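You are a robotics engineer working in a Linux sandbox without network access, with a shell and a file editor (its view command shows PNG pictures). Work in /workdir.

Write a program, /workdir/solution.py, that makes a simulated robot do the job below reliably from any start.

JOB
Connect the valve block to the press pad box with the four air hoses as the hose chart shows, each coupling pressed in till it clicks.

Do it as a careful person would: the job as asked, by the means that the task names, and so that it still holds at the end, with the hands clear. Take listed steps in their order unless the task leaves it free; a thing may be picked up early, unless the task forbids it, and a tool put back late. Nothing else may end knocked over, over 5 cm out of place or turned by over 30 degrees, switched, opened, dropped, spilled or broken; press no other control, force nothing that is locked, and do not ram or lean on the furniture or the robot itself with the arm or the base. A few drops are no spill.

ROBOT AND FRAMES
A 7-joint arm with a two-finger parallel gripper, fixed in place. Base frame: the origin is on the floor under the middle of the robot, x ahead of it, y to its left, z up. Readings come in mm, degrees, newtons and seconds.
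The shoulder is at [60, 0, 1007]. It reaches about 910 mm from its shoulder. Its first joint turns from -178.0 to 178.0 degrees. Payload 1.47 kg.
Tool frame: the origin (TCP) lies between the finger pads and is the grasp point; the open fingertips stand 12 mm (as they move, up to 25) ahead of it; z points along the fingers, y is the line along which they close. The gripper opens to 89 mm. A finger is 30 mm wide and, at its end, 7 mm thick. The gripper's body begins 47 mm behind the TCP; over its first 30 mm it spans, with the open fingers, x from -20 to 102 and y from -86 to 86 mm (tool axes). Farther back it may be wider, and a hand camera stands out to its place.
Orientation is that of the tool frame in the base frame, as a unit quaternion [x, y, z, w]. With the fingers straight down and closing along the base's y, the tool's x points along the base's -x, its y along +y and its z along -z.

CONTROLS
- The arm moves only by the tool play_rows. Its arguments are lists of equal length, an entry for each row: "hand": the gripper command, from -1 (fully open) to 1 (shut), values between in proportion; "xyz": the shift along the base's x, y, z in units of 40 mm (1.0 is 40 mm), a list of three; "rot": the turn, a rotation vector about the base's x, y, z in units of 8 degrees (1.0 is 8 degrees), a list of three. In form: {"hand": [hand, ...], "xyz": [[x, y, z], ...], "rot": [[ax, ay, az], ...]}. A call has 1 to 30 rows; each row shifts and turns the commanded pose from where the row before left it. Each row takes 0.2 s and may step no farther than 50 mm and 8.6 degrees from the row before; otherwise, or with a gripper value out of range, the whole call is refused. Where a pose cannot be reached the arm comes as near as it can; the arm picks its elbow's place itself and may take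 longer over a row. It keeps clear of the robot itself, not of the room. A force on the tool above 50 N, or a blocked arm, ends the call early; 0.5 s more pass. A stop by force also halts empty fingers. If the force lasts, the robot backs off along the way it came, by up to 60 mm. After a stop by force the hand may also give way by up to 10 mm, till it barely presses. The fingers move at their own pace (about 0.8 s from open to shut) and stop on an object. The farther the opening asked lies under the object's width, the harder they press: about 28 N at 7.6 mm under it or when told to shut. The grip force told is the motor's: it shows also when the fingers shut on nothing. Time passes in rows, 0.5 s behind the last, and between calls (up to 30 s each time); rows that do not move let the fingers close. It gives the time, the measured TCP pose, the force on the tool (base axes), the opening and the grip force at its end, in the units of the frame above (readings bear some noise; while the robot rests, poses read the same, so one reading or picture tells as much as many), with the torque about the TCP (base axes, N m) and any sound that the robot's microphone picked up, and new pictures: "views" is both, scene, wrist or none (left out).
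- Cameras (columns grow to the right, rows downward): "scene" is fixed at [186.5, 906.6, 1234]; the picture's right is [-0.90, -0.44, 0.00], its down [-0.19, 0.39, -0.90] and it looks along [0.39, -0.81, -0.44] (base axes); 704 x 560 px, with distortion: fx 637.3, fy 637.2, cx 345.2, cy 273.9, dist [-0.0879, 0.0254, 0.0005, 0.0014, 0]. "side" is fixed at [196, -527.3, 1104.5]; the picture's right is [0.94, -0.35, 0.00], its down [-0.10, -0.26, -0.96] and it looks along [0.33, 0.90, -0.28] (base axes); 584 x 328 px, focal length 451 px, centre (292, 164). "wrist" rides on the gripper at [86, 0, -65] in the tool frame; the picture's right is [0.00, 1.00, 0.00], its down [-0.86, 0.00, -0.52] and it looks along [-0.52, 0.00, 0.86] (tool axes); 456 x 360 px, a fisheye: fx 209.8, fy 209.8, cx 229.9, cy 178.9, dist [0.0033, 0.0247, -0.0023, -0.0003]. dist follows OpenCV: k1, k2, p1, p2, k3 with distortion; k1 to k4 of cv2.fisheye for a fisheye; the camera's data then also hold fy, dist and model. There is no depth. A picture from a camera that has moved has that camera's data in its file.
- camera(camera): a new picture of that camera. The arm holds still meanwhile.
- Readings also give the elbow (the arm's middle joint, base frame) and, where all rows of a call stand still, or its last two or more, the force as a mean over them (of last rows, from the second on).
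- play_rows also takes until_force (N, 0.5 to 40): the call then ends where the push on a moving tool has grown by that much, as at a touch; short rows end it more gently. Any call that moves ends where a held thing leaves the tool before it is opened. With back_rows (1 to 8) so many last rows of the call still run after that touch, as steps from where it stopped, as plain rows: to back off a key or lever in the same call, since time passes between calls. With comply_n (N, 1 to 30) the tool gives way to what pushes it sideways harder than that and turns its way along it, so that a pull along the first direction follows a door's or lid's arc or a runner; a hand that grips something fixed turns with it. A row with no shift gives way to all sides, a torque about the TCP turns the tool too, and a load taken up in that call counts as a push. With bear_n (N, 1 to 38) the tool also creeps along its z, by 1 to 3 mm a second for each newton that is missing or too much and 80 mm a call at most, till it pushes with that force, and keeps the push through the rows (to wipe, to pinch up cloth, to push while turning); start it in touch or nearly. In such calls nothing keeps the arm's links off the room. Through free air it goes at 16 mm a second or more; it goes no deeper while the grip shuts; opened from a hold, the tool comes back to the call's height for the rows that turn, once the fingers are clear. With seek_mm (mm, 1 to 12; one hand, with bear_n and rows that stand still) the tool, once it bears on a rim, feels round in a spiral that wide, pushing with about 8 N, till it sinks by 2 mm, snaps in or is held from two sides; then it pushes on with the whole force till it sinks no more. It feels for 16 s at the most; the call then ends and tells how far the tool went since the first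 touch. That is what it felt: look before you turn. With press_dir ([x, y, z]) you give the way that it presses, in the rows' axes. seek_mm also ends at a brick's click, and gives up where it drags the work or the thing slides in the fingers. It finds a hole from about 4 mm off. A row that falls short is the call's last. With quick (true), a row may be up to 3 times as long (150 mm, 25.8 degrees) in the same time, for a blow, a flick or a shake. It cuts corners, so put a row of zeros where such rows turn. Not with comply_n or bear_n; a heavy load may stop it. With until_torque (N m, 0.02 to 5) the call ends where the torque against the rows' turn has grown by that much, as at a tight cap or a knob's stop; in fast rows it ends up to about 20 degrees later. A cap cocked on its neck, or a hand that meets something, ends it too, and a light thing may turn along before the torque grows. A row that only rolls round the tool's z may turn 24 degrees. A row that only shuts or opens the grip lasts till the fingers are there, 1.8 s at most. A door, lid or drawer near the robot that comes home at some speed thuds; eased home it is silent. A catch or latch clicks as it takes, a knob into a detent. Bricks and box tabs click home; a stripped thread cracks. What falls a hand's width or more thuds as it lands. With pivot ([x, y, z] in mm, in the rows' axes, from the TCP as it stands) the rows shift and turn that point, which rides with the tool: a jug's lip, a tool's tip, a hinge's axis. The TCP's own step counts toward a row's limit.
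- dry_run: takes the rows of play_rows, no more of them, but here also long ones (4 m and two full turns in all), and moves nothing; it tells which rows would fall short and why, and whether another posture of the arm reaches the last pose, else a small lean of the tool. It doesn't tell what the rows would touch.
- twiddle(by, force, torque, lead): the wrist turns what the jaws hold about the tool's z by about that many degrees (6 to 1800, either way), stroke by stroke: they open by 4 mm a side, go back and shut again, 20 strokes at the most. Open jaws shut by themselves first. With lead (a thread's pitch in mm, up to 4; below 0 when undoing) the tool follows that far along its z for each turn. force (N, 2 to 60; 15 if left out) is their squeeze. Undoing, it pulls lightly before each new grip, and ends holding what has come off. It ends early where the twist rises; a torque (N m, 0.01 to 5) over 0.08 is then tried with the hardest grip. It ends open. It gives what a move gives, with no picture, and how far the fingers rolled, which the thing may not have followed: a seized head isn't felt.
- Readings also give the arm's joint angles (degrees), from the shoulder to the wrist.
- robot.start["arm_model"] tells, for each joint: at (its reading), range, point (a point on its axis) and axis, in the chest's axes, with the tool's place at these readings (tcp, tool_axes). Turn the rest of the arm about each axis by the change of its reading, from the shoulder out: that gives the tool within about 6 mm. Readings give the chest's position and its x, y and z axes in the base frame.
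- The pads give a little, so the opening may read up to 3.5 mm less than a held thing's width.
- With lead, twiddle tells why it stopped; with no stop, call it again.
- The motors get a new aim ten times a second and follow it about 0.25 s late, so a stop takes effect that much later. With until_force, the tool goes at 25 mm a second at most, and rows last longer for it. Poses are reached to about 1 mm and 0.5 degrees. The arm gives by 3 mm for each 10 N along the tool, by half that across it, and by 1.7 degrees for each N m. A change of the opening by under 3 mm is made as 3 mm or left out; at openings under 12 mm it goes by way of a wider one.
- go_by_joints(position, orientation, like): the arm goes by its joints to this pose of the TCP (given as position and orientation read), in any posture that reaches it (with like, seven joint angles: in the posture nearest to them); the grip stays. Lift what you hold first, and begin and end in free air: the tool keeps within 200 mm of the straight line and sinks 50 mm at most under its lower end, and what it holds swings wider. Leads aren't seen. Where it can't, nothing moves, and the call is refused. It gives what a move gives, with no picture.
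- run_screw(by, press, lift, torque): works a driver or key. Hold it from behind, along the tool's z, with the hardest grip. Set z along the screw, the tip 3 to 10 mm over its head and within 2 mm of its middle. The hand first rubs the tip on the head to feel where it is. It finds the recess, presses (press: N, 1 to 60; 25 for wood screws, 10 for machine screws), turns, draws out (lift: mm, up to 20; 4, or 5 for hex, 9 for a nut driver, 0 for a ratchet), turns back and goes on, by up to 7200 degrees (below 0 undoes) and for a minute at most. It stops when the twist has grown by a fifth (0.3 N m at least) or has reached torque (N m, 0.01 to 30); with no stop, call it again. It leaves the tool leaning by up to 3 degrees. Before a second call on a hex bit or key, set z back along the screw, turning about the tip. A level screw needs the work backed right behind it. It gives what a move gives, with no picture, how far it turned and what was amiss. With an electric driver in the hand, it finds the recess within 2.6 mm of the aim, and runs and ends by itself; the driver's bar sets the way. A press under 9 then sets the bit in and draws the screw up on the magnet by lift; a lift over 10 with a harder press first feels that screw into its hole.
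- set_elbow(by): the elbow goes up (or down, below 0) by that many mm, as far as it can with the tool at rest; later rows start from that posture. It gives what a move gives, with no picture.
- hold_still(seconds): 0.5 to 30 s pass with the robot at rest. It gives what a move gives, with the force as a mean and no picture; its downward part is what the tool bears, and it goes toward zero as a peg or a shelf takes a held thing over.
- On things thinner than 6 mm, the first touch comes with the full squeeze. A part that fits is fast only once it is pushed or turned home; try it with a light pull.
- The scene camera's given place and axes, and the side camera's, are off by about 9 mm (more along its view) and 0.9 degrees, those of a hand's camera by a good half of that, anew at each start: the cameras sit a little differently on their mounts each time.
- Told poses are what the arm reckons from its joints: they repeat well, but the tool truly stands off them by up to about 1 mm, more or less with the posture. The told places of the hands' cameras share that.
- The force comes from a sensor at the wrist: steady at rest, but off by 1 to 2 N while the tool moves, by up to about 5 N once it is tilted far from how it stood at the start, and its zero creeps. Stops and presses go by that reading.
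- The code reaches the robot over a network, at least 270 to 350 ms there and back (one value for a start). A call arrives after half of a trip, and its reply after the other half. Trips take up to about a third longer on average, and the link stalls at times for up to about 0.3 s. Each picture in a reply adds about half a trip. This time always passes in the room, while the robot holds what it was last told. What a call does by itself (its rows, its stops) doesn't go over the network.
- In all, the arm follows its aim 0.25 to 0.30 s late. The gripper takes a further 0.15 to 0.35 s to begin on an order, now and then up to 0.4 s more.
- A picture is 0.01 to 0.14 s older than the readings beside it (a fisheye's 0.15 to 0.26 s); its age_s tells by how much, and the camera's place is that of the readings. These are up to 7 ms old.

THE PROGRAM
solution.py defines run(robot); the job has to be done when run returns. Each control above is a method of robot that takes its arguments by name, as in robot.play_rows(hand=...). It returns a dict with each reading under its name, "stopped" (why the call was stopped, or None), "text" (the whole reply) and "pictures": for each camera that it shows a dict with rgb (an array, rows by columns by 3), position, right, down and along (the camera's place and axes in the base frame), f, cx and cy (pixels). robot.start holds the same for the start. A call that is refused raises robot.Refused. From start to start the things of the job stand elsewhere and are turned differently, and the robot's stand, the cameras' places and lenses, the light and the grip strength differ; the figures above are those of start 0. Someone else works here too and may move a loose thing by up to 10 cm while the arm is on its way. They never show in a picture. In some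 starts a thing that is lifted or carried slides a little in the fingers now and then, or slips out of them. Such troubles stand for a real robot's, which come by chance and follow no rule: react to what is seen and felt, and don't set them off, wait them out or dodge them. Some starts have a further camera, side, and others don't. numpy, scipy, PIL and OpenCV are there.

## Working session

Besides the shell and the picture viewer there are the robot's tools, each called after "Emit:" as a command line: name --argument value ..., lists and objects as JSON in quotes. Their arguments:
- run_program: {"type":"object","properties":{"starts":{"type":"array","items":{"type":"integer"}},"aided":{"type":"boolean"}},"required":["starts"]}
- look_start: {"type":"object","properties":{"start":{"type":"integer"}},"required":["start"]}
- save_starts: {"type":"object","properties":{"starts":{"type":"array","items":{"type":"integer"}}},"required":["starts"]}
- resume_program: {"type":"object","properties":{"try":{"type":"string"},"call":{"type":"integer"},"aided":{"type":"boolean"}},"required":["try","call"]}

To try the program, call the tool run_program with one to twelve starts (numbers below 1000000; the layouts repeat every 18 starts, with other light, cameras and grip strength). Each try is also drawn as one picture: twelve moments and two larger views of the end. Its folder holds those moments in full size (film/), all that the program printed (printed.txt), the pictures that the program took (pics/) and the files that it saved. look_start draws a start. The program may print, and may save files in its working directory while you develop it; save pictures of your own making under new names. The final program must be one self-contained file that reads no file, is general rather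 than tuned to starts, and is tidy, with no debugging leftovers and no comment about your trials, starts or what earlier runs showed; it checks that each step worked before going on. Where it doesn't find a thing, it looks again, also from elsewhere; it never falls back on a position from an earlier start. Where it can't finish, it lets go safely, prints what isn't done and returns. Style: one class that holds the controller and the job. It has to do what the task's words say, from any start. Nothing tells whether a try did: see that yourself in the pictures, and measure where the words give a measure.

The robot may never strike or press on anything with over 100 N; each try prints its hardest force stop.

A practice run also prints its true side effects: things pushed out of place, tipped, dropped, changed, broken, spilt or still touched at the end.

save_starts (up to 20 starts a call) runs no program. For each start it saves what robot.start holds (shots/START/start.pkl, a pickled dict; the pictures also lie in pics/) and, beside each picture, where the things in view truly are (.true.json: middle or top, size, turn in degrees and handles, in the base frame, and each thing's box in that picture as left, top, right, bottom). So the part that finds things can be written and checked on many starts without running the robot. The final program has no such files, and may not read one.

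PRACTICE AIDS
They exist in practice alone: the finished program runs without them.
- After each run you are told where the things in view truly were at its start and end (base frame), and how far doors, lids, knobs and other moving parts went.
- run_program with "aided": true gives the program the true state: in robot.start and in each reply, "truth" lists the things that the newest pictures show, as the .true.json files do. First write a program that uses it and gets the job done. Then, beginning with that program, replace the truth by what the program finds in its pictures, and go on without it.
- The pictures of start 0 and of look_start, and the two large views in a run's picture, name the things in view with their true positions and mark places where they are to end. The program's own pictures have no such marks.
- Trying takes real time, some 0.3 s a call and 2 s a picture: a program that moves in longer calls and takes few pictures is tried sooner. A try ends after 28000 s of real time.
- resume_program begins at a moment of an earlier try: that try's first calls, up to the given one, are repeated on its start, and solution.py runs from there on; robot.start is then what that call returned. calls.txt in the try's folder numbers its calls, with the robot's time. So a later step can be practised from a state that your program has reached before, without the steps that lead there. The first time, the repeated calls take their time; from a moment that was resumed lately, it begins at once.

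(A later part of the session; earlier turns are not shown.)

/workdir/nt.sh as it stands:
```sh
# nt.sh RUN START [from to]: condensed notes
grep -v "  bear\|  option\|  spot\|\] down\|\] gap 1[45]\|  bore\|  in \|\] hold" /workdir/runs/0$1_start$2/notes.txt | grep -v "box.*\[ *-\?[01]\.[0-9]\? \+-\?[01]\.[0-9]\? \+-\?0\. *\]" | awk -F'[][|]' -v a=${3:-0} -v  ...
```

```bash
cd /workdir && sed -n 520,1000p /tmp/clean.py
```

```text
        gaps, nearest = tree.query(best)
        seen = (gaps < 4) & empty
        if seen.any():
            best = best + (tree.data[nearest] - best)[seen].mean(0)
            self.ports.update(zip(labels, np.where(seen[:, None], tree.data[nearest], best)))
        return [label for label, gap in zip(labels, gaps) if gap < 4]

    # ------------------------------------------------------------------ colours

    def open_field(self, view, margin=2):
        """1 where a picture shows the room, 0 where the hand or the rim of the lens hides it."""
        height, width = view["rgb"].shape[:2]
        rows, columns = np.mgrid[:height, :width]
        hidden = (np.hypot(columns - view["cx"], rows - view["cy"]) > 1.09 * view["f"]).astype(np.uint8)
        for block in (*self.finger_blocks(view["gap"]), BODY_BLOCKS[0]):
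            pixels = self.project(view, view["place"] + self.block_points([block], 12) @ view["axes"].T)
            cv2.fillConvexPoly(hidden, cv2.convexHull(np.round(pixels).astype(np.int32)), 1)
        return 1 - cv2.dilate(hidden, np.ones((2 * margin + 1,) * 2, np.uint8)).astype(np.float32)

    def classify(self, view):
        """Adds to a view how much each pixel has each hose's colour. Brass counts as yellow."""
        view["open"] = self.open_field(view)
        spots = self.bench_points(*np.mgrid[50:220:6, -360:360:6], 0)
        greys = self.sample(view, view["rgb"], spots)[self.sample(view, view["open"], spots) > 0.9]
        self.grey = np.median(greys, 0).astype(np.float32) if len(greys) > 300 else self.grey
        colour = view["rgb"].astype(np.float32) / self.grey
        hue, _, value = cv2.split(cv2.cvtColor(colour, cv2.COLOR_RGB2HSV))
        tint = (value - colour.min(-1)) / (value + 0.15)
        vivid = ramp(tint, 0.12, 0.48)
        red = vivid * ramp(abs((hue + 180) % 360 - 180), 26, 16)
        blue = vivid * ramp(abs(hue - 218), 45, 25)
        yellow = vivid * ramp(abs(hue - 45), 27, 17)
        around = cv2.medianBlur(view["rgb"][..., 0], 21) / self.grey[0] + 1e-3
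        glint = ramp(value / around, 1.08, 1.2) * ramp(value, 1.05, 1.15) * ramp(cv2.blur(yellow, (9, 9)), 0.04, 0.12)
        glint *= np.maximum(ramp(tint, 0.04, 0.12), ramp(view["rgb"][..., 0], 225, 245))
        green = ramp(colour[..., 1] - colour[..., ::2].max(-1), 0.03, 0.07)
        size = int(40 * view["f"] / (self.camera_pose(view)[0][2] - self.bench)) | 1
        smooth = np.minimum(cv2.blur(value, (3, 3)), 1)
        ground = cv2.morphologyEx(smooth, cv2.MORPH_CLOSE, np.ones((size, size), np.uint8))
        dark = ramp(value / (ground + 1e-3), 0.8, 0.55)
        black = dark * ramp(tint, 0.3, 0.17) * (1 - green)
        view["classes"] = np.dstack([red, blue, np.maximum(yellow, glint * (1 - red)), black, dark]).astype(np.float32)
        solid = (view["classes"][..., :4] > 0.5).astype(np.uint8)
        broad = cv2.morphologyEx(solid, cv2.MORPH_OPEN, cv2.getStructuringElement(cv2.MORPH_ELLIPSE, (size, size)))
        view["tinted"] = view["classes"][..., :4].sum(-1) > 0.4
        view["slender"] = solid > cv2.dilate(broad, np.ones((7, 7), np.uint8))
        return view

    def find_edge(self, views):
        """Finds the bench's front edge: the line across which the pictures change sharply and for good."""
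        fronts, lefts = np.arange(170, 350, 2), np.arange(-320, 321, 4)
        lines = []
        for slope in np.arange(-0.15, 0.151, 0.01):
            points = self.bench_points(fronts[:, None] + slope * lefts, lefts, 0)
            contrast = 0
            for view in views:
                tones = np.log(self.sample(view, view["rgb"].astype(np.float32), points) + 10)
                seen, bare = self.sample(view, view["open"], points), self.sample(view, 1.0 - view["tinted"], points)
                change = np.min([abs(np.roll(tones, -step, 0) - tones).max(-1) for step in (2, 6, 11, 16)], 0)
                contrast += ((ramp(change, 0.02, 0.1) * seen * bare)[:-16] * seen[16:]).sum(1)
            lines.append((contrast.max(), slope, fronts[contrast.argmax() + 1]))
        self.edge = max(lines)[1:]

    def in_sight(self, view, points):
        """1 for the points that neither the hand, nor a box, nor the bench hides in a view."""
        rays = self.camera_pose(view)[0] - points
        over_boxes, over_bench = [points + rays * np.clip((top - points[..., 2:]) / np.maximum(rays[..., 2:], 1), 0, 1)
                                  for top in (self.middle[2] - 2, self.bench - 1)]
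        clear = (self.fixture_distance(over_boxes) > 0) & (self.bench_distance(over_bench) > 0)
        return self.sample(view, view["open"], points) * clear

    def hose_points(self, views, points):
        """Those of the points that show in one hose's colour in all views, and the colours' numbers."""
        points = points[self.bench_distance(points) > 2]
        votes = np.zeros((len(points), 4), np.uint8)
        for view in views:
            columns, rows = np.round(self.project(view, points)).astype(int).T
            framed = (rows >= 0) & (rows < view["open"].shape[0]) & (columns >= 0) & (columns < view["open"].shape[1])
            rows, columns = rows * framed, columns * framed
            seen = framed & (view["open"][rows, columns] > 0)
            low = seen & (points[:, 2] < np.where(self.bench_axes(points)[:, 0] < 70, self.middle[2], self.bench))
            if low.any():
                seen[low] = self.in_sight(view, points[None, low])[0] > 0
            votes += view["slender"][rows, columns] & seen[:, None]
            keep = ~seen | view["tinted"][rows, columns]
            points, votes = points[keep], votes[keep]
        keep = (votes.max(1) >= max(2, len(views) - 1)) & (self.fixture_distance(points) > 1.5)
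        return points[keep], votes[keep].argmax(1)

    def hose_cloud(self, views, layers):
        """The same for a whole grid, given layer by layer."""
        return tuple(map(np.concatenate, zip(*(self.hose_points(views, layer.reshape(-1, 3)) for layer in layers))))

    # ------------------------------------------------------------------ couplings

    @staticmethod
    def coupling_marks():
        """Spots on and beside a coupling, and what a picture shows there.

        Each is (trait, place along, place across, radius of the part, step along, step across, class, weight).
        The steps are in edge widths. Class 0 is the hose's own colour, 1 brass and 2 anything dark.
        """
        marks = []

        def edge(trait, along, across, radius, outward, kind, weight):
            marks.append((trait, along, across, radius, -outward[0], -outward[1], kind, weight))
            marks.append((trait, along, across, radius, *outward, kind, -weight))

        for side in (-1, 1):
            for along in (-11, -16, -22, -27):
                marks.append((0, along, 3.5 * side, SLEEVE_RADIUS, 0, 0, 0, 1 / 8))
                edge(1, along, SLEEVE_RADIUS * side, 0, (0, side), 0, 1 / 8)
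            marks += [(2, NUT_END / 2, across * side, NUT_RADIUS, 0, 0, 1, 1 / 4) for across in (1.5, 5)]
            edge(3, NUT_END / 2, NUT_RADIUS * side, 0, (0, side), 1, 1 / 4)
            edge(3, 0, 5.6 * side, NUT_RADIUS, (1, 0), 1, 1 / 4)
            for along in (5, 9):
                edge(4, along, NIPPLE_RADIUS * side, 0, (0, side), 1, 1 / 5)
            edge(5, SLEEVE_END + 1.5, 6.3 * side, SLEEVE_RADIUS, (-1, 0), 0, 1 / 2)
            marks.append((6, SLEEVE_END - 4.5, 1.5 * side, BOOT_RADIUS, 0, 0, 2, 1 / 2))
            for across in (1.5, 5):
                marks.append((7, NUT_END, across * side, SLEEVE_RADIUS, -1, 0, 0, 1 / 8))
                marks.append((7, NUT_END, across * side, SLEEVE_RADIUS, 1, 0, 1, 1 / 8))
        edge(4, NIPPLE_END, 0, 0, (1, 0), 1, 1 / 5)
        for beyond in (5, 9, 13):
            marks += [(8, BOOT_END - beyond, 0, 0, 0, 0, 0, 1 / 3), (8, NIPPLE_END + beyond, 0, 0, 0, 0, 0, -1 / 4)]
        return np.array(marks).T

    def coupling_traits(self, views, colour, seats, axes, edge):
        """How well each trait of a coupling shows in the views, from 0 to 1, for an array of poses."""
        trait, along, across, radius, step_along, step_across, kind, weight = self.coupling_marks()
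        channel = np.array([COLOURS.index(colour), COLOURS.index("yellow"), len(COLOURS)])[kind.astype(int)]
        bulge = self.scale * np.sqrt(np.maximum(radius ** 2 - across ** 2, 0))
        shoulder = np.where(np.isin(trait, (3, 5)), np.sign(along - NUT_END), 0)
        member = trait[:, None] == np.arange(9)
        total = shown = 0
        for view in views:
            rays = self.camera_pose(view)[0] - seats + 12 * axes
            width = edge * np.linalg.norm(rays, axis=1, keepdims=True) / view["f"]
            sides = unit(np.cross(axes, rays))
            # Where a shoulder faces the camera, the far side of its rim makes the outline.
            toward = np.where((rays * axes).sum(1, keepdims=True) * shoulder > 0, -bulge, bulge)
            points = (seats[:, None] + (self.scale * along + width * step_along)[..., None] * axes[:, None]
                      + (self.scale * across + width * step_across)[..., None] * sides[:, None]
                      + toward[..., None] * np.cross(sides, axes)[:, None])
            pixels = self.project(view, points).astype(np.float32)
            seen = cv2.remap(view["open"], pixels, None, cv2.INTER_LINEAR)
            values = cv2.remap(view["classes"], pixels, None, cv2.INTER_LINEAR)[:, np.arange(len(channel)), channel]
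            total = total + ((seen * values + (1 - seen) * 0.35 * (weight > 0)) * weight) @ member / width
            shown = shown + 1 / width
        return total / shown

    def fit_coupling(self, views, colour, seat, axis, spread=(3.0, 0.2)):
        """The pose near the given one that explains the views best, as a coupling record."""
        state = np.r_[seat - 12 * axis, axis]
        cloud = self.random.normal(size=(160, 6)) * np.repeat(spread, 3)
        for edge in np.linspace(2.0, 1.1, 12):
            trials = state + cloud
            axes = unit(trials[:, 3:])
            marks = self.coupling_traits(views, colour, trials[:, :3] + 12 * axes, axes, edge).mean(1)
            best = np.c_[trials[:, :3], axes][np.argsort(-marks)[:16]]
            cloud = self.random.normal(size=(160, 16)) @ (best - state) / 4.2
            state = best.mean(0)
        axis = unit(state[3:])
        seat = state[:3] + 12 * axis
        traits = self.coupling_traits(views, colour, seat[None], axis[None], 1.5)[0]
        flat = abs(state[2] - self.bench - SLEEVE_RADIUS) < spread[0] + 1 and abs(axis[2]) < spread[1]
        if flat and self.overhang(state[:3]) < 0:
            axis = unit(axis * [1, 1, 0.3])
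            seat = np.r_[state[:2], self.bench + self.scale * SLEEVE_RADIUS + 0.2] + 12 * axis
        return {"colour": colour, "seat": seat, "axis": axis, "mark": traits.mean(), "traits": traits}

    def find_couplings(self, views, cloud, colour):
        """The couplings of one colour in a cloud of hose points, the clearest first."""
        points = cloud[0][cloud[1] == COLOURS.index(colour)]
        if not len(points):
            return []
        bulk = cKDTree(points).query_ball_point(points, 9.0, return_length=True)
        bulk *= 1 + 4 * (cKDTree(cloud[0][cloud[1] == COLOURS.index("yellow")]).query(points)[0] < 17)
        turns = np.arange(150)
        rise = 1 - (2 * turns + 1) / len(turns)
        axes = np.c_[np.sqrt(1 - rise ** 2)[:, None] * np.c_[np.cos(2.4 * turns), np.sin(2.4 * turns)], rise]
        guesses = []
        while bulk.max() >= 12 and len(guesses) < 60:
            centre = points[bulk.argmax()]
            bulk[np.linalg.norm(points - centre, axis=1) < 7] = 0
            near = [view for view in views if self.in_sight(view, centre[None, None] + 4 * UP)[0, 0] > 0.5]
            if len(near) > 1:
                seats = centre - SLEEVE_MIDDLE * axes
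                marks = self.coupling_traits(near, colour, seats, axes, 2.0).mean(1)
                guesses.append((marks.max(), near, seats[marks.argmax()], axes[marks.argmax()]))
        tried, found = [], []
        for _, near, seat, axis in sorted(guesses, key=lambda guess: -guess[0]):
            centre = seat + SLEEVE_MIDDLE * axis
            if len(tried) < 6 and all(np.linalg.norm(centre - self.sleeve(other)) > 13 for other in tried):
                either_way = (seat, axis), (seat + SLEEVE_END * axis, -axis)
                fits = [self.fit_coupling(near, colour, *pose) for pose in either_way]
                tried.append(max(fits, key=lambda coupling: coupling["mark"]))
        for coupling in sorted(tried, key=lambda coupling: -coupling["mark"]):
            if all(np.linalg.norm(self.sleeve(coupling) - self.sleeve(other)) > 12 for other in found):
                found.append(coupling)
        return found

    def shows_clearly(self, coupling):
        """Whether a fit is good enough to be a coupling. Against the floor it need not be as good."""
        return coupling["mark"] > CLEAR_MARKS[coupling["colour"]] - 0.05 * (self.overhang(coupling["seat"]) > 0)

    def course(self, coupling, cloud):
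        """Points 15 mm apart along the hose behind a coupling, as far as it can be followed."""
        points = cloud[0][cloud[1] == COLOURS.index(coupling["colour"])]
        line, ahead = [coupling["seat"] + BOOT_END * coupling["axis"]], -coupling["axis"]
        for _ in range(24):
            offsets = points - line[-1]
            ways = unit(offsets[abs(np.linalg.norm(offsets, axis=1) - 19) < 10])
            ways = ways[ways @ ahead > 0.5]
            if not len(ways):
                break
            way = ahead
            for _ in range(3):
                way = unit(np.exp(30 * (ways @ way - 1)) @ ways)
            line.append(line[-1] + 15 * way)
            ahead = unit(ahead + 2 * way)
        return np.array(line)

    def sleeve(self, coupling):
        """The middle of a coupling's sleeve."""
        return coupling["seat"] + self.scale * SLEEVE_MIDDLE * coupling["axis"]

    # ------------------------------------------------------------------ grasps

    @staticmethod
    def hold_of(pitch, bite):
        """A coupling's seat and axis in tool axes, where the pads reach past its axis by the bite."""
        c, s = np.cos(np.radians(pitch)), np.sin(np.radians(pitch))
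        axis, far = np.array([c, 0, s]), np.array([-s, 0, c]) * np.sign(c)
        return (16 * abs(c) + 25 * s + SEAT_LEAD) * axis + (16 * s + 25 * abs(c) - bite) * far, axis

    @staticmethod
    def bite_of(hold):
        """How far the pads reach past the axis of a coupling that they hold."""
        return ([16, 0, 25] - hold[0]) @ np.cross([0, 1, 0], hold[1])

    @staticmethod
    def hand_pose(hold, seat, axis, way):
        """The tool pose that has a held coupling at this seat and axis, with the fingers pointing about this way."""
        frames = []
        for first, second in ((axis, way), (hold[1], UP)):
            across = unit(np.cross(first, second))
            frames.append(np.column_stack([first, across, np.cross(first, across)]))
        axes = frames[0] @ frames[1].T
        return seat - axes @ hold[0], axes

    def hand_room(self, place, axes, gap):
        """How much room the hand has to spare from the bench, the boxes and the couplings that are plugged in."""
        points = self.hull(place[None], axes[None], gap)[0]
        body = (points - place) @ axes[:, 2] < -46
        room = min((self.fixture_distance(points) - 1 - 5 * body).min(), (self.bench_distance(points) - 8 * body).min())
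        for label in self.seated:
            post = (self.ports[label] + np.outer([8, 19, 30], UP) - place) @ axes
            room = min(room, self.block_distance(post, np.vstack([self.finger_blocks(gap), BODY_BLOCKS])).min() - 10)
        return room

    def brushed(self, points, place, axes, gap, margin):
        """How many of these points come closer to the hand than the margin."""
        local = (points - place) @ axes
        local = local[(np.abs(local - [30, 0, -110]) < [100, 85, 150]).all(1)]
        return (self.block_distance(local, np.vstack([self.finger_blocks(gap), BODY_BLOCKS])) < margin).sum()

    def grasps(self, coupling, clutter, pitches, near):
        """The hand's poses on a coupling that leave it room, each with the deepest bite and with its cost."""
        seat, axis = coupling["seat"], coupling["axis"]
        clutter = thinned(clutter[np.linalg.norm(clutter - self.sleeve(coupling), axis=1) > 35])
        down = -UP if abs(axis[2]) < 0.9 else -level(self.facing)
        for (pitch, cost), roll in itertools.product(pitches, (0, -8, 8, *range(15, 360, 15))):
            way = Rotation.from_rotvec(roll * axis, degrees=True).apply(down)
            for bite in (11, 8.5, 6.7, 5.2, 4):
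                hold = self.hold_of(pitch, bite)
                place, axes = self.hand_pose(hold, seat, axis, way)
                if axes[2, 2] > -0.15 or near is not None and Rotation.from_matrix(axes @ near.T).magnitude() > 0.6:
                    break
                if self.hand_room(place, axes, 21) > 0.5:
                    hooks = sum(self.brushed(self.arches, place - back * axes[:, 2], axes, 28, 12) for back in (0, 50))
                    cost += 0.12 * max(8.5 - bite, 0) ** 2 + 1.5 * (1 + axes[2, 2])
                    cost += 0.03 * self.brushed(clutter, place, axes, 28, 4) + 0.1 * hooks
                    yield {"hold": hold, "place": place, "axes": axes, "cost": cost}
                    break

    def plan_grasp(self, coupling, clutter, pitches=PITCHES, near=None):
        """The cheapest grasp that the arm reaches, or None. With near, only those close to these tool axes count."""
        best = None
        for grasp in sorted(self.grasps(coupling, clutter, pitches, near), key=lambda grasp: grasp["cost"])[:30]:
            if best is not None and grasp["cost"] + 0.3 > best["cost"]:
                break
            if near is None:
                postures = self.postures(grasp["place"], grasp["axes"])
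            else:
                postures, miss = self.inverse(grasp["place"], grasp["axes"], self.joints, 20, 0.02)
                postures = postures[miss < 1]
            for posture in postures[:3]:
                _, miss = self.inverse(grasp["place"] - 90 * grasp["axes"][:, 2], grasp["axes"], posture, 12, 0)
                cost = grasp["cost"] + 0.6 * self.strain(posture)
                if miss[0] < 1 and (best is None or cost < best["cost"]):
                    best = dict(grasp, posture=posture, cost=cost)
        return best

    def plan_opening(self, grasp, clutter):
        """The opening, and the shift across the coupling, with which the fingers meet the least on their way in."""
        local = (clutter - grasp["place"]) @ grasp["axes"]
        options = []
        for gap in (20, 24, 28):
            play = gap / 2 - self.scale * SLEEVE_RADIUS
            for shift in np.linspace(-play, play, 9):
                depth = -self.block_distance(local - [0, shift, 0], self.finger_blocks(gap)[:4])
                caught = (np.abs(local - [0, shift, 8]) < [16, gap / 2, 17]).all(1)
                room = self.hand_room(grasp["place"] + grasp["axes"] @ [0, shift, -1], grasp["axes"], gap)
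                cost = ramp(depth, -1.5, 1.5).sum() + 2 * caught.sum() + 200 * max(-room, 0)
                options.append((cost / 30 + 0.06 * max(5 - play + abs(shift), 0) ** 2, gap, shift))
        return min(options)

    def come_down(self, place, axes, posture):
        """Takes the hand to a low pose by way of one above it."""
        for height, front in itertools.product((250, 190, 130), (0, 40, 80)):
            above = np.r_[place[:2], max(place[2], self.bench + height)] + front * level(self.facing)
            joints, miss = self.inverse(above, axes, posture, 20, 0.03)
            easy = miss[0] < 1 and self.strain(joints[0]) < self.strain(posture) + 1.5
            free = front == 80 or self.brushed(self.arches, above, axes, 36, 15) < 3
            if easy and free and self.hand_room(above, axes, 36) > 25 and self.travel(above, axes, joints):
                return self.ease(place, axes)
        return False

    def lookouts(self, coupling, grasp):
        """Three places side by side from which the hand, turned as for the grasp, sees a coupling well."""
        axes, sleeve = grasp["axes"], self.sleeve(coupling)
        offsets = np.array(list(itertools.product(range(-84, 85, 14), range(165, 300, 20), (0, 40))))
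        places = np.array([self.view_place(sleeve, axes, distance) + axes @ [-lower, side, 0]
                           for side, distance, lower in offsets])
        _, misses = self.inverse(places, axes, [grasp["posture"]] * len(places), 15, 0)
        costs = offsets @ [0, 0.04, 0.005] + [0.3 * self.brushed(self.arches, place, axes, 36, 10) for place in places]
        costs[(misses > 1) | [self.hand_room(place, axes, 36) < 15 for place in places]] = np.inf
        for side in (-56, 56, 0):
            best = np.argmin(costs + abs(offsets[:, 0] - side) / 40)
            if costs[best] < np.inf:
                yield places[best]
            costs[abs(offsets[:, 0] - offsets[best, 0]) < 20] = np.inf

    def inspect(self, coupling, grasp):
        """Looks at a coupling from close by. Gives its pose anew, and points of what lies round it."""
        axes, places = grasp["axes"], list(self.lookouts(coupling, grasp))
        views = []
        if len(places) > 1 and self.come_down(places[0], axes, grasp["posture"]):
            views = [self.classify(self.look()) for place in places if place is places[0] or self.ease(place, axes)]
        if len(views) < 2:
            return None, None
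        return self.close_up(views, coupling)

    def close_up(self, views, coupling):
        """A coupling's pose as near views show it, and points of what lies round it."""
        coupling = self.fit_coupling(views, coupling["colour"], coupling["seat"], coupling["axis"], (2.0, 0.12))
        outline = coupling["seat"] + np.outer(np.linspace(NIPPLE_END, BOOT_END - 14, 32) * self.scale, coupling["axis"])
        radii = np.interp(np.linspace(NIPPLE_END, BOOT_END - 14, 32), [SLEEVE_END - 1, SLEEVE_END + 3, -3, 1],
                          [BOOT_RADIUS, SLEEVE_RADIUS, SLEEVE_RADIUS, NIPPLE_RADIUS]) * self.scale + 1.5
        for view in views:
            sizes = radii * view["f"] / np.linalg.norm(outline - self.camera_pose(view)[0], axis=1)
            for pixel, size in zip(self.project(view, outline), sizes):
                cv2.circle(view["open"], np.round(pixel * 4).astype(int).tolist(), int(size * 4), 0, -1, shift=2)
        layer = self.sleeve(coupling) + np.mgrid[-50:51:2, -50:51:2, 0:1].reshape(3, -1).T
        return coupling, self.hose_cloud(views, (layer + rise * UP for rise in range(-50, 51, 2)))[0]

    def close_on(self, grasp, gap, shift=0.0):
        """Takes the fingers to a grasp, with this opening and so far to its side, and shuts them."""
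        axes = grasp["axes"]
        place = grasp["place"] + shift * axes[:, 1]
        self.hand = 1 - gap / 44.4
        if not all(self.ease(place - back * axes[:, 2], axes) for back in (60, 28)):
            return False
        self.settle()
        self.glide(place, axes, step=4, until_force=6)
        self.settle()
        if (place - self.place) @ axes[:, 2] > 2.5:
            self.play(np.outer([2, -4, 5, -6, 6, -6, 3, 0], axes[:, 1]), bear_n=5)
            self.play([min(-3, (place - self.place) @ axes[:, 2]) * axes[:, 2]])
        self.hand = 1.0
        self.play([-shift / 2 * axes[:, 1]] * 2)
        self.grip(0)
        return True

    def holds_coupling(self):
        return abs(self.gap - 2 * self.scale * SLEEVE_RADIUS) < 2.0

    def pick(self, coupling, grasp, cloud):
        """Takes hold of a coupling. Gives how it lies in the hand, or None."""
        self.grip(36)
        coupling, clutter = self.inspect(coupling, grasp)
        if coupling is None or not self.shows_clearly(coupling):
            return None
        grasp = self.plan_grasp(coupling, cloud[0], near=self.axes)
        if grasp is None:
            return None
        cost, gap, shift = self.plan_opening(grasp, clutter)
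        if not (self.close_on(grasp, gap, shift) and self.holds_coupling()):
            self.let_go()
            return None
        return (coupling["seat"] - self.place) @ self.axes * [1, 0, 1], unit(coupling["axis"] @ self.axes * [1, 0, 1])

    def let_go(self):
        """Opens the fingers a little and draws them back."""
        self.grip(max(26, self.gap + 5))
        self.ease(self.place - 60 * self.axes[:, 2])

    def let_down(self):
        """Lowers whatever the fingers hold till it is just above the bench or meets something, and lets go."""
        if self.hand == 1:
            self.ease(np.r_[self.place[:2], self.bench + 40])
            self.let_go()

    def get_clear(self):
        """Takes the empty hand up and away from the hoses, and shakes off any that has caught on it."""
        for gap in (60, 0, 89, 30) * 3:
            left = self.bench_axes(self.place)[1]
            self.ease(self.raised(90))
            self.ease(self.bench_points(200, left, 250), tool_frame(self.heading(), 15))
            if self.snag is None:
                return
            self.shake(gap)
        raise RuntimeError("a hose is caught on the hand")

    def shake(self, gap):
        """Gives a hose that pulls at the hand some slack, and moves the fingers and the hand about."""
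        front, left, height = self.bench_axes(self.place + 60 * self.snag)
        place = self.bench_points(max(front, 50), left, max(height, 110))
        self.ease(place)
        self.grip(gap)
        heading = (self.heading() - self.facing) % 360 + self.random.uniform(-70, 70)
        axes = tool_frame(self.facing + np.clip(heading, 50, 310), self.random.uniform(0, 50))
        self.ease(place + self.random.uniform(-40, 40, 3), axes)

    # ------------------------------------------------------------------ plugging in

    def way_in(self, label):
        """The level direction in which the hand comes at a port: from the front, as far as the forearm can roll."""
        back = heading_of(self.box_frame(box_of(label))[1][:, 0])
        straight = heading_of(self.from_shoulder(self.ports[label]))
        heading = back + np.clip((straight - back) / 2, -15, 15)
        if abs(self.joints[4]) > 130:
            side = np.sign(self.joints[4])
            heading = np.clip(straight + side * max(side * (heading - straight), 10), back - 25, back + 25)
        return level(heading)

    @staticmethod
    def slid(hold, shifts, tilts):
        """The seats and axes of a coupling that has slid and turned between the pads by these mm and degrees."""
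        axes = Rotation.from_rotvec(np.outer(tilts, [0, 1, 0]), degrees=True).apply(hold[1])
        return hold[0] - 24 * (hold[1] - axes) + shifts[:, None] * np.cross(axes, [0, 1, 0]), axes

    def see_hold(self, view, hold):
        """How a coupling lies between the fingers: so that its parts divide the picture into the evenest patches."""
        eye = (self.camera_pose(view)[0] - view["place"]) @ view["axes"]
        rear = hold[0] + self.scale * SLEEVE_END * hold[1]
        down, across = np.mgrid[-8:22:0.45, -5.6:5.7:0.8]
        window = rear + down[..., None] * unit(np.cross(rear - eye, [0, 1, 0])) + across[..., None] * [0, 1, 0]
        tones = np.sqrt(self.sample(view, view["rgb"].astype(np.float32), view["place"] + window @ view["axes"].T))
        tones = (tones - 0.6 * tones.mean(-1, keepdims=True)).reshape(-1, 3)
        tones -= tones.mean(0)
        rays = (window - eye).reshape(-1, 3)
        shifts, tilts = np.mgrid[-5:5.1:0.3, -21:21.1:1].reshape(2, -1)
        seats, axes = self.slid(hold, shifts, tilts)
        near = np.cross(axes, [0, 1, 0])
        rims = []
        for along, radius in ((BOOT_END, NIPPLE_RADIUS), (SLEEVE_END, BOOT_RADIUS), (SLEEVE_END, SLEEVE_RADIUS),
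                              (NUT_END, SLEEVE_RADIUS), (0, NUT_RADIUS)):
            centres = seats + self.scale * along * axes - eye
            depth = (centres * axes).sum(1, keepdims=True) / (axes @ rays.T)
            down = depth * (near @ rays.T) - (centres * near).sum(1, keepdims=True)
            inside = np.hypot(down, depth * rays[:, 1] + eye[1]) < self.scale * radius
            rims.append((inside, down < 0, np.abs(depth * rays[:, 1] + eye[1]) < self.scale * radius))
        parts = [inside | above & within for inside, above, within in rims]
        patches = np.select([*parts[:2], rims[2][0], rims[2][1], *parts[3:]], range(1, 7))
        explained = sum((((patches == i) @ tones) ** 2).sum(1) / ((patches == i).sum(1) + 1) for i in range(7))
        misfit = np.log(1 - explained / (tones ** 2).sum())
        best = np.argmin(misfit + 0.0005 * tilts ** 2 + 0.01 * shifts ** 2)
        return seats[best], axes[best]
```

```bash
cd /workdir && sed -n 1000,1450p /tmp/clean.py
```

```text
    def load(self, force, shift=(0.0, 0.0, 0.0)):
        """Shifts the commanded pose by what the arm gives between the force felt and the one wanted."""
        at, _, points, pivots = self.forward(self.joints[None])
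        levers = np.cross(pivots[0], at - points[0])
        excess = self.force - self.tare - force * UP
        give = JOINT_GIVE * levers @ (excess * [0.5, 0.5, 1])
        self.play([give @ levers + HAND_GIVE * excess + shift, np.zeros(3)],
                  [np.degrees(give @ pivots[0]), np.zeros(3)])

    def unload(self):
        for _ in range(4):
            if np.linalg.norm(self.force - self.tare) > 2.5:
                self.load(0)

    def stir(self, radius):
        """Moves the tool round a small level circle."""
        path = [np.zeros(3)] + [radius * level(45 * i) for i in range(9)] + [np.zeros(3)]
        self.play(np.diff(path, axis=0))

    def bear_down(self, point, anchor, forces, floor):
        """Presses down harder and harder, with a point of the tool kept over the anchor, till a click or the floor."""
        for force in forces:
            offset = self.place + self.axes @ point - anchor
            if self.clicked or offset[2] < floor:
                break
            self.load(force, -0.8 * offset * [1, 1, 0])
            if not self.clicked and force in forces[1::2]:
                self.stir(min(force / 9, 3.5))

    def turn_to(self, place, axes, posture):
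        """Eases the tool to a pose, turning it the way round that leads toward this posture."""
        return self.creep(self.inverse(place, axes, posture, 25, 0.05)[0][0])

    def carry(self, hold, label):
        """Takes the held coupling to before its port, pointing down. Where the hose snags, it tries a higher way."""
        way = self.way_in(label)
        postures = self.postures(*self.hand_pose(hold, self.ports[label], -UP, way))
        if not len(postures):
            return False
        posture = min(postures, key=lambda joints: self.strain(joints) + np.abs(joints - self.joints).sum() / 200)
        place, axes = self.hand_pose(hold, self.ports[label] - 100 * way + 60 * UP, unit(-UP - 0.45 * way), way)
        self.give_way(self.glide(self.place + 15 * UP, step=5, until_force=2 * SNAG_FORCE))
        self.ease(self.place - 30 * self.axes[:, 2])
        side, left = 1 if label in VALVES else -1, self.bench_axes(self.ports[label])[1]
        if HOSE_AT[label] not in self.begun():
            for front, aside, height, turn in STAGES:
                spot = self.bench_points(front, left - side * aside, height)
                axis = unit(level(self.facing - side * turn) - UP)
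                self.turn_to(*self.hand_pose(hold, spot, axis, -UP), posture)
        for front, height in ((0, 0), (70, 0), (0, 80), (40, 150)):
            self.ease(self.raised(110 + height))
            self.ease(self.place + max(110 + front - self.bench_axes(self.place)[0], 0) * level(self.facing))
            if not self.holds_coupling():
                break
            self.turn_to(place - front * way + height * UP, axes, posture)
            if np.linalg.norm(np.cross(self.place - place, way)[2]) < 60 and self.turn_to(place, axes, posture):
                return True
            if self.snag is None and self.travel(place, axes, posture):
                return True
        return False

    def height_over(self, hold, label):
        return (self.place + self.axes @ hold[0] - self.ports[label])[2]

    def feel_in(self, hold, label):
        """Sets the nipple down where the port should be and leans on it. Tells whether it sank in."""
        port, way = self.ports[label], self.way_in(label)
        self.settle()
        self.tare, self.clicked = self.force, False
        self.glide(*self.hand_pose(hold, port + 3 * UP, -UP, way), step=2, until_force=3)
        self.load(4)
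        touch = self.height_over(hold, label)
        self.stir(1.8)
        self.load(6)
        self.bear_down(hold[0], port, (11,), 1.0)
        if touch - self.height_over(hold, label) > 0.7 or touch < 9:
            self.bear_down(hold[0], port, (13, 14), 1.0)
        height = self.height_over(hold, label)
        if self.clicked or height < max(5.5, touch - 3.5):
            return True
        self.unload()
        self.glide(self.place + (touch + 6 - height) * UP, step=4, until_force=2 * SNAG_FORCE)
        return False

    def insert(self, hold, label):
        """Puts the held coupling's nipple into its port. Gives how it proved to lie in the hand, or None."""
        for side in (25, -25, 40):
            port, way = self.ports[label], self.way_in(label)
            self.ease(*self.hand_pose(hold, port - 55 * way + side * np.cross(UP, way) + 35 * UP, -UP, way))
            view = self.classify(self.look())
            rings = self.follow_box(box_of(label), [view])
            if label in rings and np.linalg.norm(self.ports[label] - port) < 5:
                break
        seen = self.see_hold(view, hold)
        astray = (seen[0] - hold[0] + NIPPLE_END * (seen[1] - hold[1])) @ np.cross([0, 1, 0], hold[1])
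        if abs(astray) > 2.8 or seen[1] @ hold[1] < 0.996:
            hold, astray = seen, -astray
        over, way = self.ports[label] + (self.scale * NIPPLE_END + 6) * UP, self.way_in(label)
        steps = np.copysign(1, astray) * np.array([0, 1, -1, 2, -2])
        self.ease(*self.hand_pose(hold, over - 35 * way + 2 * UP, -UP, way))
        for guess in zip(*self.slid(hold, -0.8 * steps, 4 * steps)):
            poses = [self.hand_pose(guess, over + more * UP, -UP, way) for more in (0, 8)]
            if not (self.holds_coupling() and any(self.ease(*pose) for pose in poses)):
                break
            if self.feel_in(guess, label):
                return guess
        return None

    def press_home(self, hold, label):
        """Presses a coupling that is in its port till it clicks: first by its sleeve, then by its shoulder."""
        self.bear_down(hold[0], self.ports[label], (18, 21, 24, 27, 30), 1.0)
        self.unload()
        corner = np.array([-15.0, 0.0, 23.0])
        shoulder = self.ports[label] - self.scale * SLEEVE_END * UP
        if not self.clicked:
            self.grip(28)
            self.ease(shoulder + 10 * UP - self.axes @ corner)
            self.grip(10.5)
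            self.settle()
            self.glide(shoulder - self.axes @ corner, step=2, until_force=3)
            self.bear_down(corner, shoulder, (8, 18, 24, 29, 34, 38, 41, 42), -3.0)
            self.unload()

    def withdraw(self):
        """Lets go at a port and takes the hand out from under the hoses."""
        self.let_go()
        place = self.place + 90 * level(self.facing) + 30 * UP
        self.ease(place, tool_frame(self.heading(), self.easy_lean(place, 35) + 10))

    def plug(self, coupling, grasp, cloud, label):
        """Takes a coupling up and plugs it into its port. Tells whether it stands in the port."""
        hold = self.pick(coupling, grasp, cloud)
        if hold is None:
            return False
        seat = self.insert(hold, label) if self.bite_of(hold) > 3.5 and self.carry(hold, label) else None
        if seat is None:
            self.put_down(coupling["colour"], hold, cloud)
            return False
        self.press_home(seat, label)
        self.seated[label] = self.clicked
        self.pressed_again.discard(label)
        self.withdraw()
        return True

    def press_again(self, label):
        """Goes back to a coupling that may not be home and presses it once more."""
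        self.pressed_again.add(label)
        hold = self.hold_of(PITCHES[0][0], 10)
        place, axes = self.hand_pose(hold, self.ports[label] + 6 * UP, -UP, self.way_in(label))
        self.grip(28)
        for posture in self.postures(place, axes)[:1]:
            if self.come_down(place - 110 * axes[:, 2], axes, posture):
                self.follow_box(box_of(label), [self.classify(self.look())])
                if self.ease(*self.hand_pose(hold, self.ports[label] + 6 * UP, -UP, self.way_in(label))):
                    self.settle()
                    self.tare, self.clicked = self.force, False
                    self.grip(0)
                    self.press_home(hold, label)
                    self.seated[label] |= self.clicked
                self.withdraw()

    # ------------------------------------------------------------------ laying a hose's end out

    def resting_poses(self, colour, hold, cloud):
        """Tool poses that lay a hose's end on a free part of the bench near by, the best first."""
        seat, axis = self.place + self.axes @ hold[0], self.axes @ hold[1]
        anchors = [self.ports[label] for label in CHART[colour] if label in self.seated]
        mine = cloud[1] == COLOURS.index(colour)
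        if not anchors:
            mine &= np.linalg.norm(np.cross(cloud[0] - seat, axis), axis=1) < 14
        others = cKDTree(np.vstack([cloud[0][~mine & (self.bench_axes(cloud[0])[:, 0] > 45)], self.middle])[:, :2])
        poses = []
        for front, left, turn in itertools.product(range(100, 181, 20), range(-200, 201, 20), range(-90, 91, 30)):
            spot, ahead = self.bench_points(front, left, 14), level(self.facing + turn)
            cost = -min(others.query((spot - 20 * ahead)[:2], 6)[0][-1], 45) + self.random.uniform(0, 15)
            cost += 0.25 * abs(np.linalg.norm(spot - seat) - 80) + 25 * np.linalg.norm(ahead - axis)
            cost += sum(0.3 * abs((spot - port) @ unit(self.middle - port) - 190) + 0.2 * abs(turn) for port in anchors)
            poses.append((cost, spot, unit(ahead - 0.15 * UP)))
        return (self.hand_pose(hold, spot, axis, -UP) for _, spot, axis in sorted(poses, key=lambda pose: pose[0]))

    def put_down(self, colour, hold, cloud):
        """Lays the end of a hose that the fingers hold on the open bench. The hold tells where its coupling is."""
        if self.gap > 3:
            poses = self.resting_poses(colour, hold, cloud)
            if not self.ease(self.place - 30 * self.axes[:, 2] + 20 * UP):
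                self.ease(self.place - 100 * self.axes @ hold[1] + 20 * UP)
            self.ease(self.raised(80))
            for place, axes in poses:
                if self.hand_room(place, axes, 28) > 3 and self.brushed(self.arches, place, axes, 28, 10) < 3:
                    joints, miss = self.inverse(place, axes, self.joints, 25, 0.05)
                    if miss[0] < 1:
                        self.turn_to(place + 70 * UP, axes, joints)
                        self.ease(np.r_[self.place[:2], place[2]])
                        break
        self.let_go()

    def anchor(self, colour):
        """The port that a hose is plugged into, or else the middle of all ports."""
        return next((self.ports[label] for label in CHART[colour] if label in self.seated), self.middle)

    def stretches(self, colour, cloud):
        """Straight stretches of a hose whose free end does not show, each as a point and the way toward that end."""
        points = cloud[0][cloud[1] == COLOURS.index(colour)]
        _, left, height = self.bench_axes(points).T
        remoteness = np.linalg.norm(points - self.anchor(colour) - 60 * UP, axis=1)
        usable = (height > -15) & (height < 160) & (abs(left) < 340) & (remoteness > 50)
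        usable &= (self.fixture_distance(points) > 15) & (self.overhang(points) < 40)
        for i in np.argsort(-remoteness):
            if usable[i]:
                gaps = np.linalg.norm(points - points[i], axis=1)
                near = gaps < 20
                usable &= gaps > 10
                offsets = points[near] - points[near].mean(0)
                _, spreads, ways = np.linalg.svd(offsets / np.sqrt(near.sum()), full_matrices=False)
                if near.sum() > 11 and spreads[0] > max(8.5, 2 * spreads[1]):
                    yield points[near].mean(0), np.copysign(1, remoteness[near] @ offsets @ ways[0]) * ways[0]
                    usable &= gaps > 25

    def tug_spots(self, colour, couplings, cloud):
        """Places to take a hose by, each in the form of a coupling that lies by its lead behind the real one."""
        stretches = [] if couplings else itertools.islice(self.stretches(colour, cloud), 6)
        spots = [(*stretch, HIDDEN_LEAD + 30 * i) for i, stretch in enumerate(stretches)]
        for coupling in couplings:
            line = self.course(coupling, cloud)[:20]
            spots += [(self.sleeve(coupling) - lead * coupling["axis"], coupling["axis"], lead) for lead in (0, -25)]
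            spots += [(line[i], unit(line[i - 1] - line[i + 1]), 18 + 15 * i) for i in range(1, len(line) - 1, 2)]
        for point, axis, lead in spots:
            seat = point + max(5 - self.bench_distance(point), 0) * UP - SLEEVE_MIDDLE * axis
            yield {"colour": colour, "seat": seat, "axis": axis, "lead": lead}

    def haul(self, spot, hold):
        """Lifts a hose that is held far from its free end, swings it toward the middle and lets it down."""
        port = self.anchor(spot["colour"])
        left, share = self.bench_axes(port)[1], np.clip(np.linalg.norm(spot["seat"] - port) / 250, 0.6, 1.15)
        for front, aside, height, turn in HAUL:
            place = port + share * (self.bench_points(front, left - np.copysign(aside, left), height) - port)
            self.turn_to(*self.hand_pose(hold, place, level(self.facing + np.copysign(turn, left)), -UP), self.joints)
        self.let_go()

    def tug(self, spot, grasp, cloud):
        """Takes a hose by a stretch near its free end and lays that end out on the open bench."""
        self.grip(30)
        if not self.come_down(grasp["place"] - 90 * grasp["axes"][:, 2], grasp["axes"], grasp["posture"]):
            return False
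        gap = next((gap for gap in (32, 27) if self.hand_room(grasp["place"], grasp["axes"], gap) > 0.5), 21)
        if not self.close_on(grasp, gap) or self.gap < 3:
            self.let_go()
            return False
        seat, axis = grasp["hold"]
        if spot["lead"] < HIDDEN_LEAD:
            self.put_down(spot["colour"], (seat + spot["lead"] * axis, axis), cloud)
        else:
            self.haul(spot, (np.zeros(3), unit(axis * [1, 1, 0])))
        return True

    # ------------------------------------------------------------------ the job

    def scan(self, spots):
        """Looks at the bench from these spots. Gives the points of the hoses and their free couplings."""
        self.get_clear()
        self.hand = -1.0
        spots = self.bench_points(*(spots + self.random.uniform(-20, 20, (len(spots), 3)) * [1, 1, 0]).T)
        if np.linalg.norm(spots[-1] - self.place) < np.linalg.norm(spots[0] - self.place):
            spots = spots[::-1]
        views = []
        for spot in spots:
            place = spot + 0.75 * max(385 - np.linalg.norm(self.from_shoulder(spot)), 0) * UP
            if self.travel(place, tool_frame(self.facing + 180, self.easy_lean(spot, 36)), wary=bool(self.seated)):
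                views.append(self.classify(self.look()))
            elif self.snag is not None:
                self.shake(60)
                self.get_clear()
        if len(views) < 2:
            raise RuntimeError("the hand did not get to where it sees the bench")
        if self.edge is None:
            self.find_edge(views)
        rings = self.follow_box(VALVES, views) + self.follow_box(CUSHIONS, views)
        self.check_seats(views, rings)
        grid = np.mgrid[-140:330:4, -520:520:4]
        cloud = self.hose_cloud(views, (self.bench_points(*grid, height) for height in range(LOWEST, 290, 4)))
        self.find_arches(cloud)
        free = {}
        for colour, labels in CHART.items():
            wanted = sum(label not in self.seated for label in labels)
            if wanted:
                free[colour] = [coupling for coupling in self.find_couplings(views, cloud, colour)
                                if self.shows_clearly(coupling) and not self.is_seated(coupling)][:wanted]
        return cloud, free

    def find_arches(self, cloud):
        """Notes where the hand could catch on hoses that are plugged in."""
        done = [i for i, labels in enumerate(CHART.values()) if set(labels) <= set(self.seated)]
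        _, left, height = self.bench_axes(cloud[0]).T
        aloft = (abs(left) < 330) & (height > 25) & (self.fixture_distance(cloud[0]) > 20)
        points = cloud[0][np.isin(cloud[1], done) & aloft]
        points = points[cKDTree(points).query_ball_point(points, 7.0, return_length=True) > 6]
        stems = [self.ports[label] + np.outer(range(30, 110, 8), UP) for label in self.seated]
        self.arches = thinned(np.vstack([points, *stems]))

    def is_seated(self, coupling):
        upright = coupling["axis"][2] < -0.97 and abs(coupling["seat"][2] - self.middle[2]) < 6
        return any(np.linalg.norm(self.sleeve(coupling) - self.ports[label] - 19 * UP)
                   < (110 if upright and HOSE_AT[label] == coupling["colour"] else 14) for label in self.seated)

    def check_seats(self, views, rings):
        """Forgets the couplings that are out of their ports again, and notes those that may not be home."""
        self.doubtful = []
        for label, clicked in list(self.seated.items()):
            post = self.fit_coupling(views, HOSE_AT[label], self.ports[label] + UP, -UP, (2.0, 0.03))
            there = post["mark"] > CLEAR_MARKS[HOSE_AT[label]] - 0.08
            proud = there and post["seat"][2] - self.ports[label][2] > 2.3
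            if not there and (label in rings or not clicked) or proud and not clicked and label in self.pressed_again:
                del self.seated[label]
            elif not clicked and label not in self.pressed_again:
                self.doubtful.append(label)

    def setbacks(self, coupling):
        """What the latest failures with a hose, above all those at the same place, add to the cost of a move."""
        return sum(0.7 + 3.5 * (np.linalg.norm(other["seat"] - coupling["seat"]) < 12)
                   for other in self.failures if other["colour"] == coupling["colour"])

    def port_cost(self, coupling, grasp, couplings, label, cloud):
        """How ill a port suits a hose's first end.

        The hose stays free of twist where its other leg comes to lie toward the other box. The port should lie
        ahead of the coupling, and the other end should not be about to slip off the bench.
        """
        side = 1 if label in VALVES else -1
        cost = 0.8 * ramp(-side * coupling["axis"] @ level(self.facing - 90), 0, 0.7)
        for other in couplings:
            if np.linalg.norm(other["seat"] - self.ports[label]) < 12:
                return -3 if other is coupling else 30
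            if other is not coupling:
                legs = [self.course(end, cloud)[:13] for end in (coupling, other)]
                aside = sum((0.3 + (i > 8) * 3) * (b - a) for i, (a, b) in enumerate(zip(*legs))) @ grasp["axes"][:, 1]
                cost += 5 * (side * aside < 0) + 1.5 * ramp(self.overhang(other["seat"]), -40, -15)
        return cost + 1.5 * (len(couplings) < 2)

    def burden(self, cloud, colour, free):
        """From 0 to 1, how much of the other loose hoses lies on top of this one."""
        brass = cKDTree([self.middle] + [coupling["seat"] for couplings in free.values() for coupling in couplings])
        mine = cloud[0][cloud[1] == COLOURS.index(colour)]
        mine = mine[(abs(self.bench_axes(mine)[:, 1]) < 320) & (brass.query(mine)[0] > 20)]
        others = cloud[0][np.isin(cloud[1], [COLOURS.index(other) for other in free if other != colour])]
        pairs = cKDTree(others[:, :2]).sparse_distance_matrix(cKDTree(mine[:, :2]), 9, output_type="ndarray")
        rises = others[pairs["i"], 2] - mine[pairs["j"], 2]
        return ramp(np.sign(rises[(abs(rises) > 6) & (abs(rises) < 60)]).sum(), 800, 3000)

    def plug_moves(self, cloud, couplings, colour):
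        """The ways to plug one of these couplings in, each as its cost, the coupling, its grasp and a port's label."""
        labels = [label for label in CHART[colour] if label not in self.seated]
        for coupling in couplings:
            grasp = self.plan_grasp(coupling, cloud[0])
            for label in labels if grasp else ():
                cost = self.port_cost(coupling, grasp, couplings, label, cloud) if len(labels) > 1 else 0
                yield grasp["cost"] + cost, coupling, grasp, label

    def tug_moves(self, cloud, couplings, colour):
        """The ways to lay a hose's free end out, in the same form but without a label."""
        for spot in self.tug_spots(colour, couplings, cloud):
            grasp = self.plan_grasp(spot, cloud[0], TUG_PITCHES)
            if grasp:
                yield grasp["cost"] + abs(spot["lead"] - 30) / 100 + (2 if couplings else 5), spot, grasp, None

    def begun(self):
        """The colours of the hoses with just one end plugged in."""
        return [colour for colour, labels in CHART.items() if sum(label in self.seated for label in labels) == 1]

    def best_move(self, moves, cloud, free):
        """A hose on top goes before the one under it, and ends near the boxes before hoses arch over them."""
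        burdens = {colour: self.burden(cloud, colour, free) for colour in free}
        costs = [cost + self.setbacks(end) for cost, end, _, _ in moves]
        delays = [2.5 * burdens[end["colour"]] + self.bench_axes(end["seat"])[0] / 80 for _, end, _, _ in moves]
        return moves[np.argmin(costs if self.begun() else np.add(costs, delays))]

    def advance(self):
        """Looks at how things stand and makes the best next move. Tells whether there was anything left to do."""
        for spots in OUTLOOKS:
            cloud, free = self.scan(spots)
            if self.doubtful:
                self.press_again(self.doubtful[0])
                return True
            if not free:
                return False
            colours = len(self.failures) < 6 and self.begun() or list(free)
            if any(free[colour] for colour in colours):
                break
        moves = [move for colour in colours for move in self.plug_moves(cloud, free[colour], colour)]
        if all(move[0] + self.setbacks(move[1]) > 2.5 for move in moves):
            moves += [move for colour in colours for move in self.tug_moves(cloud, free[colour], colour)]
        if not moves:
            moves = [move for colour in colours for move in self.tug_moves(cloud, [], colour)]
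            moves += [move for colour in free for move in self.plug_moves(cloud, free[colour], colour)]
        if moves:
            _, coupling, grasp, label = self.best_move(moves, cloud, free)
            done = self.plug(coupling, grasp, cloud, label) if label else self.tug(coupling, grasp, cloud)
            self.failures = [] if done and label else self.failures + [coupling]
        return True

    def connect(self):
        """Plugs the hoses in, move by move. After a mishap it lets go and starts afresh, but only a few times."""
        mishaps = 0
        self.survey()
        for _ in range(MOST_MOVES):
            try:
                if not self.advance():
                    return
            except (RuntimeError, self.robot.Refused) as mishap:
                print(f"A move failed: {mishap}")
                self.let_down()
                mishaps += 1
                if mishaps > 2:
                    break
        self.get_clear()

    def report(self):
        """Prints what is not done."""
        for label, colour in HOSE_AT.items():
            if label not in self.seated:
                print(f"Not done: the {colour} hose is not plugged into port {label}.")
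            elif not self.seated[label]:
                print(f"Not sure: the {colour} hose stands in port {label}, but no click was heard.")
        if sum(self.seated.values()) == len(HOSE_AT):
            print("All four hoses are connected, and each coupling has clicked.")

    def work(self):
        try:
            self.connect()
        except (RuntimeError, self.robot.Refused) as mishap:
            print(f"Stopped: {mishap}")
        self.report()


def run(robot):
    HoseJob(robot).work()
```

Emit:
save_starts --starts '[5003,77777,424242,999998,31337,650001]'

```text
shots/5003: start.pkl, pics/000_scene.true.json, pics/000_wrist.true.json, pics/000_side.true.json
shots/77777: start.pkl, pics/000_scene.true.json, pics/000_wrist.true.json, pics/000_side.true.json
shots/424242: start.pkl, pics/000_scene.true.json, pics/000_wrist.true.json, pics/000_side.true.json
shots/999998: start.pkl, pics/000_scene.true.json, pics/000_wrist.true.json, pics/000_side.true.json
shots/31337: start.pkl, pics/000_scene.true.json, pics/000_wrist.true.json, pics/000_side.true.json
shots/650001: start.pkl, pics/000_scene.true.json, pics/000_wrist.true.json, pics/000_side.true.json
```

```bash
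cd /workdir && ls runs/018_start114 runs/018_start114/film; cat mock.py | head -60; sh nt.sh 18 123 | cut -c1-200 | sed -n 1,200p | grep -n -B12 -A6 thud
```

```text
runs/018_start114:
calls.txt
film
film.png
log.pkl
notes.txt
pics
printed.txt
solution.py

runs/018_start114/film:
00_0s.png
01_88s.png
02_198s.png
03_318s.png
04_589s.png
05_856s.png
06_1080s.png
07_1337s.png
08_1709s.png
09_1915s.png
10_2145s.png
11_2296s.png
"""crash test of solution.py with a kinematic mock robot that replays logged pictures"""
import pickle, sys, numpy as np, solution as S, os
from scipy.spatial.transform import Rotation as R
L=pickle.load(open(sys.argv[1] if len(sys.argv)>1 else 'runs/013_start0/log.pkl','rb'))['log']
rng=np.random.default_rng(1)
class Mock:
    class Refused(Exception): pass
    start=pickle.load(open('shots/0/start.pkl','rb'))
    def __init__(m):
        m.k=S.HoseJob(m); m.p=m.k.place; m.A=m.k.axes; m.q=m.k.joints; m.gap=89; m.t=0; m.n=0
    def r(m,**k):
        m.t+=1
        if m.t>int(os.environ.get('N',330)): raise SystemExit('mock: enough')
        return {**{'position':m.p,'orientation':R.from_matrix(m.A).as_quat(),'joint angles':m.q,'force':[0,0,0],'torque':[0,0,0],'finger_gap':m.gap,'t':m.t,'stopped':None},**k}
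    def hold_still(m,seconds): return m.r()
    def play_rows(m,hand,xyz,rot,**o):
        assert 0<len(hand)==len(xyz)==len(rot)<=30 and np.linalg.norm(xyz,axis=1).max()<=1.25 and np.linalg.norm(rot,axis=1).max()<=1.075 and abs(hand[0])<=1
        for x,w in zip(xyz,rot): m.p=m.p+40*np.array(x); m.A=R.from_rotvec(8*np.array(w),degrees=True).as_matrix()@m.A
        m.q=m.k.inverse(m.p,m.A,m.q,10,0)[0][0]; m.gap=44.4*(1-hand[0]) or 15.3
        return m.r(heard='snap' if rng.random()<.03 else None, stopped='the force on the tool changed by' if o and rng.random()<.08 else None)
    def go_by_joints(m,position,orientation,like):
        if rng.random()<.1: raise m.Refused('no')
        m.p=np.array(position); m.A=R.from_quat(orientation).as_matrix(); m.q=np.array(like); return m.r()
    def camera(m,camera):
        m.n+=camera=='wrist'
        pool=L[:16] if m.n<22 else L[-4:]
        v=min(pool,key=lambda v:np.linalg.norm(v['place']-m.p)+100*np.linalg.norm(v['axes']-m.A))
        return {'pictures':{camera:v},'truth':v['truth']}
os.makedirs('/tmp/mock',exist_ok=True); m=Mock(); os.chdir('/tmp/mock')
S.run(m)
1-[73|10] #0; pick red 0.84 [120 9.1 8. ] [ 0.2 -1. 0. ] 158 0 6.7 0.8 0.0 28 0.0; =red WAIST True
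2-[265|18] #1; pick red 0.84 [144 76 6.3] [-1. 0.2 -0.2] 158 345 8.5 0.4 2.6 28 -4.8; =red 1 True
3-[425|27] #2; pick yellow 0.89 [83 72 8. ] [ 0.1 -1. 0. ] 158 0 6.7 1.8 22 28 -6.4; =yellow 3 True
4-[596|35] #3; pick yellow 0.89 [119 92 6.3] [-1. -0. -0.3] 158 0 11 0.6 1.9 24 -2.2; =yellow TOE True
5:[765|43] #4; pick blue 0.78 [215 -93 7.9] [-0.9 0.5 0. ] 158 0 6.7 0.8 13 28 6.4; HEARD thud; =blue HEEL True
6-SEAT 1 True 0.43 [ 2.5 1.3 -2.1] False; [939|51] #5; pick black 0.79 [147 123 8. ] [-0.5 0.9 0. ] 158 0 6.7 0.6 0.1 28 0.0; =black BALL True
7-SEAT 1 True 0.44 [3.6 2. 0.3] False; [1111|59] #6; pick black 0.78 [180 -22 7.5] [-1. -0.1 -0.3] 158 -8 11 0.0 1.0 24 0.0; =black 4 True
8-SHORT [238 185 234] [ 18 -30 4.1] [157 27 -92 125 4.7 35 49 ]; STOPPED the arm was blocked (arm near the robot's body); the commanded pose is now the measured one; SEAT 1 True 0.44 [-0.4 0.7 -1.8] Fal
9-[1409|71] #8; pick blue 0.78 [ 53 -85 8.9] [ 0. -0.9 -0.4] 158 45 8.5 0.6 15 20 -0.6; =blue 2 True
10-[1563|79] #9; 
```

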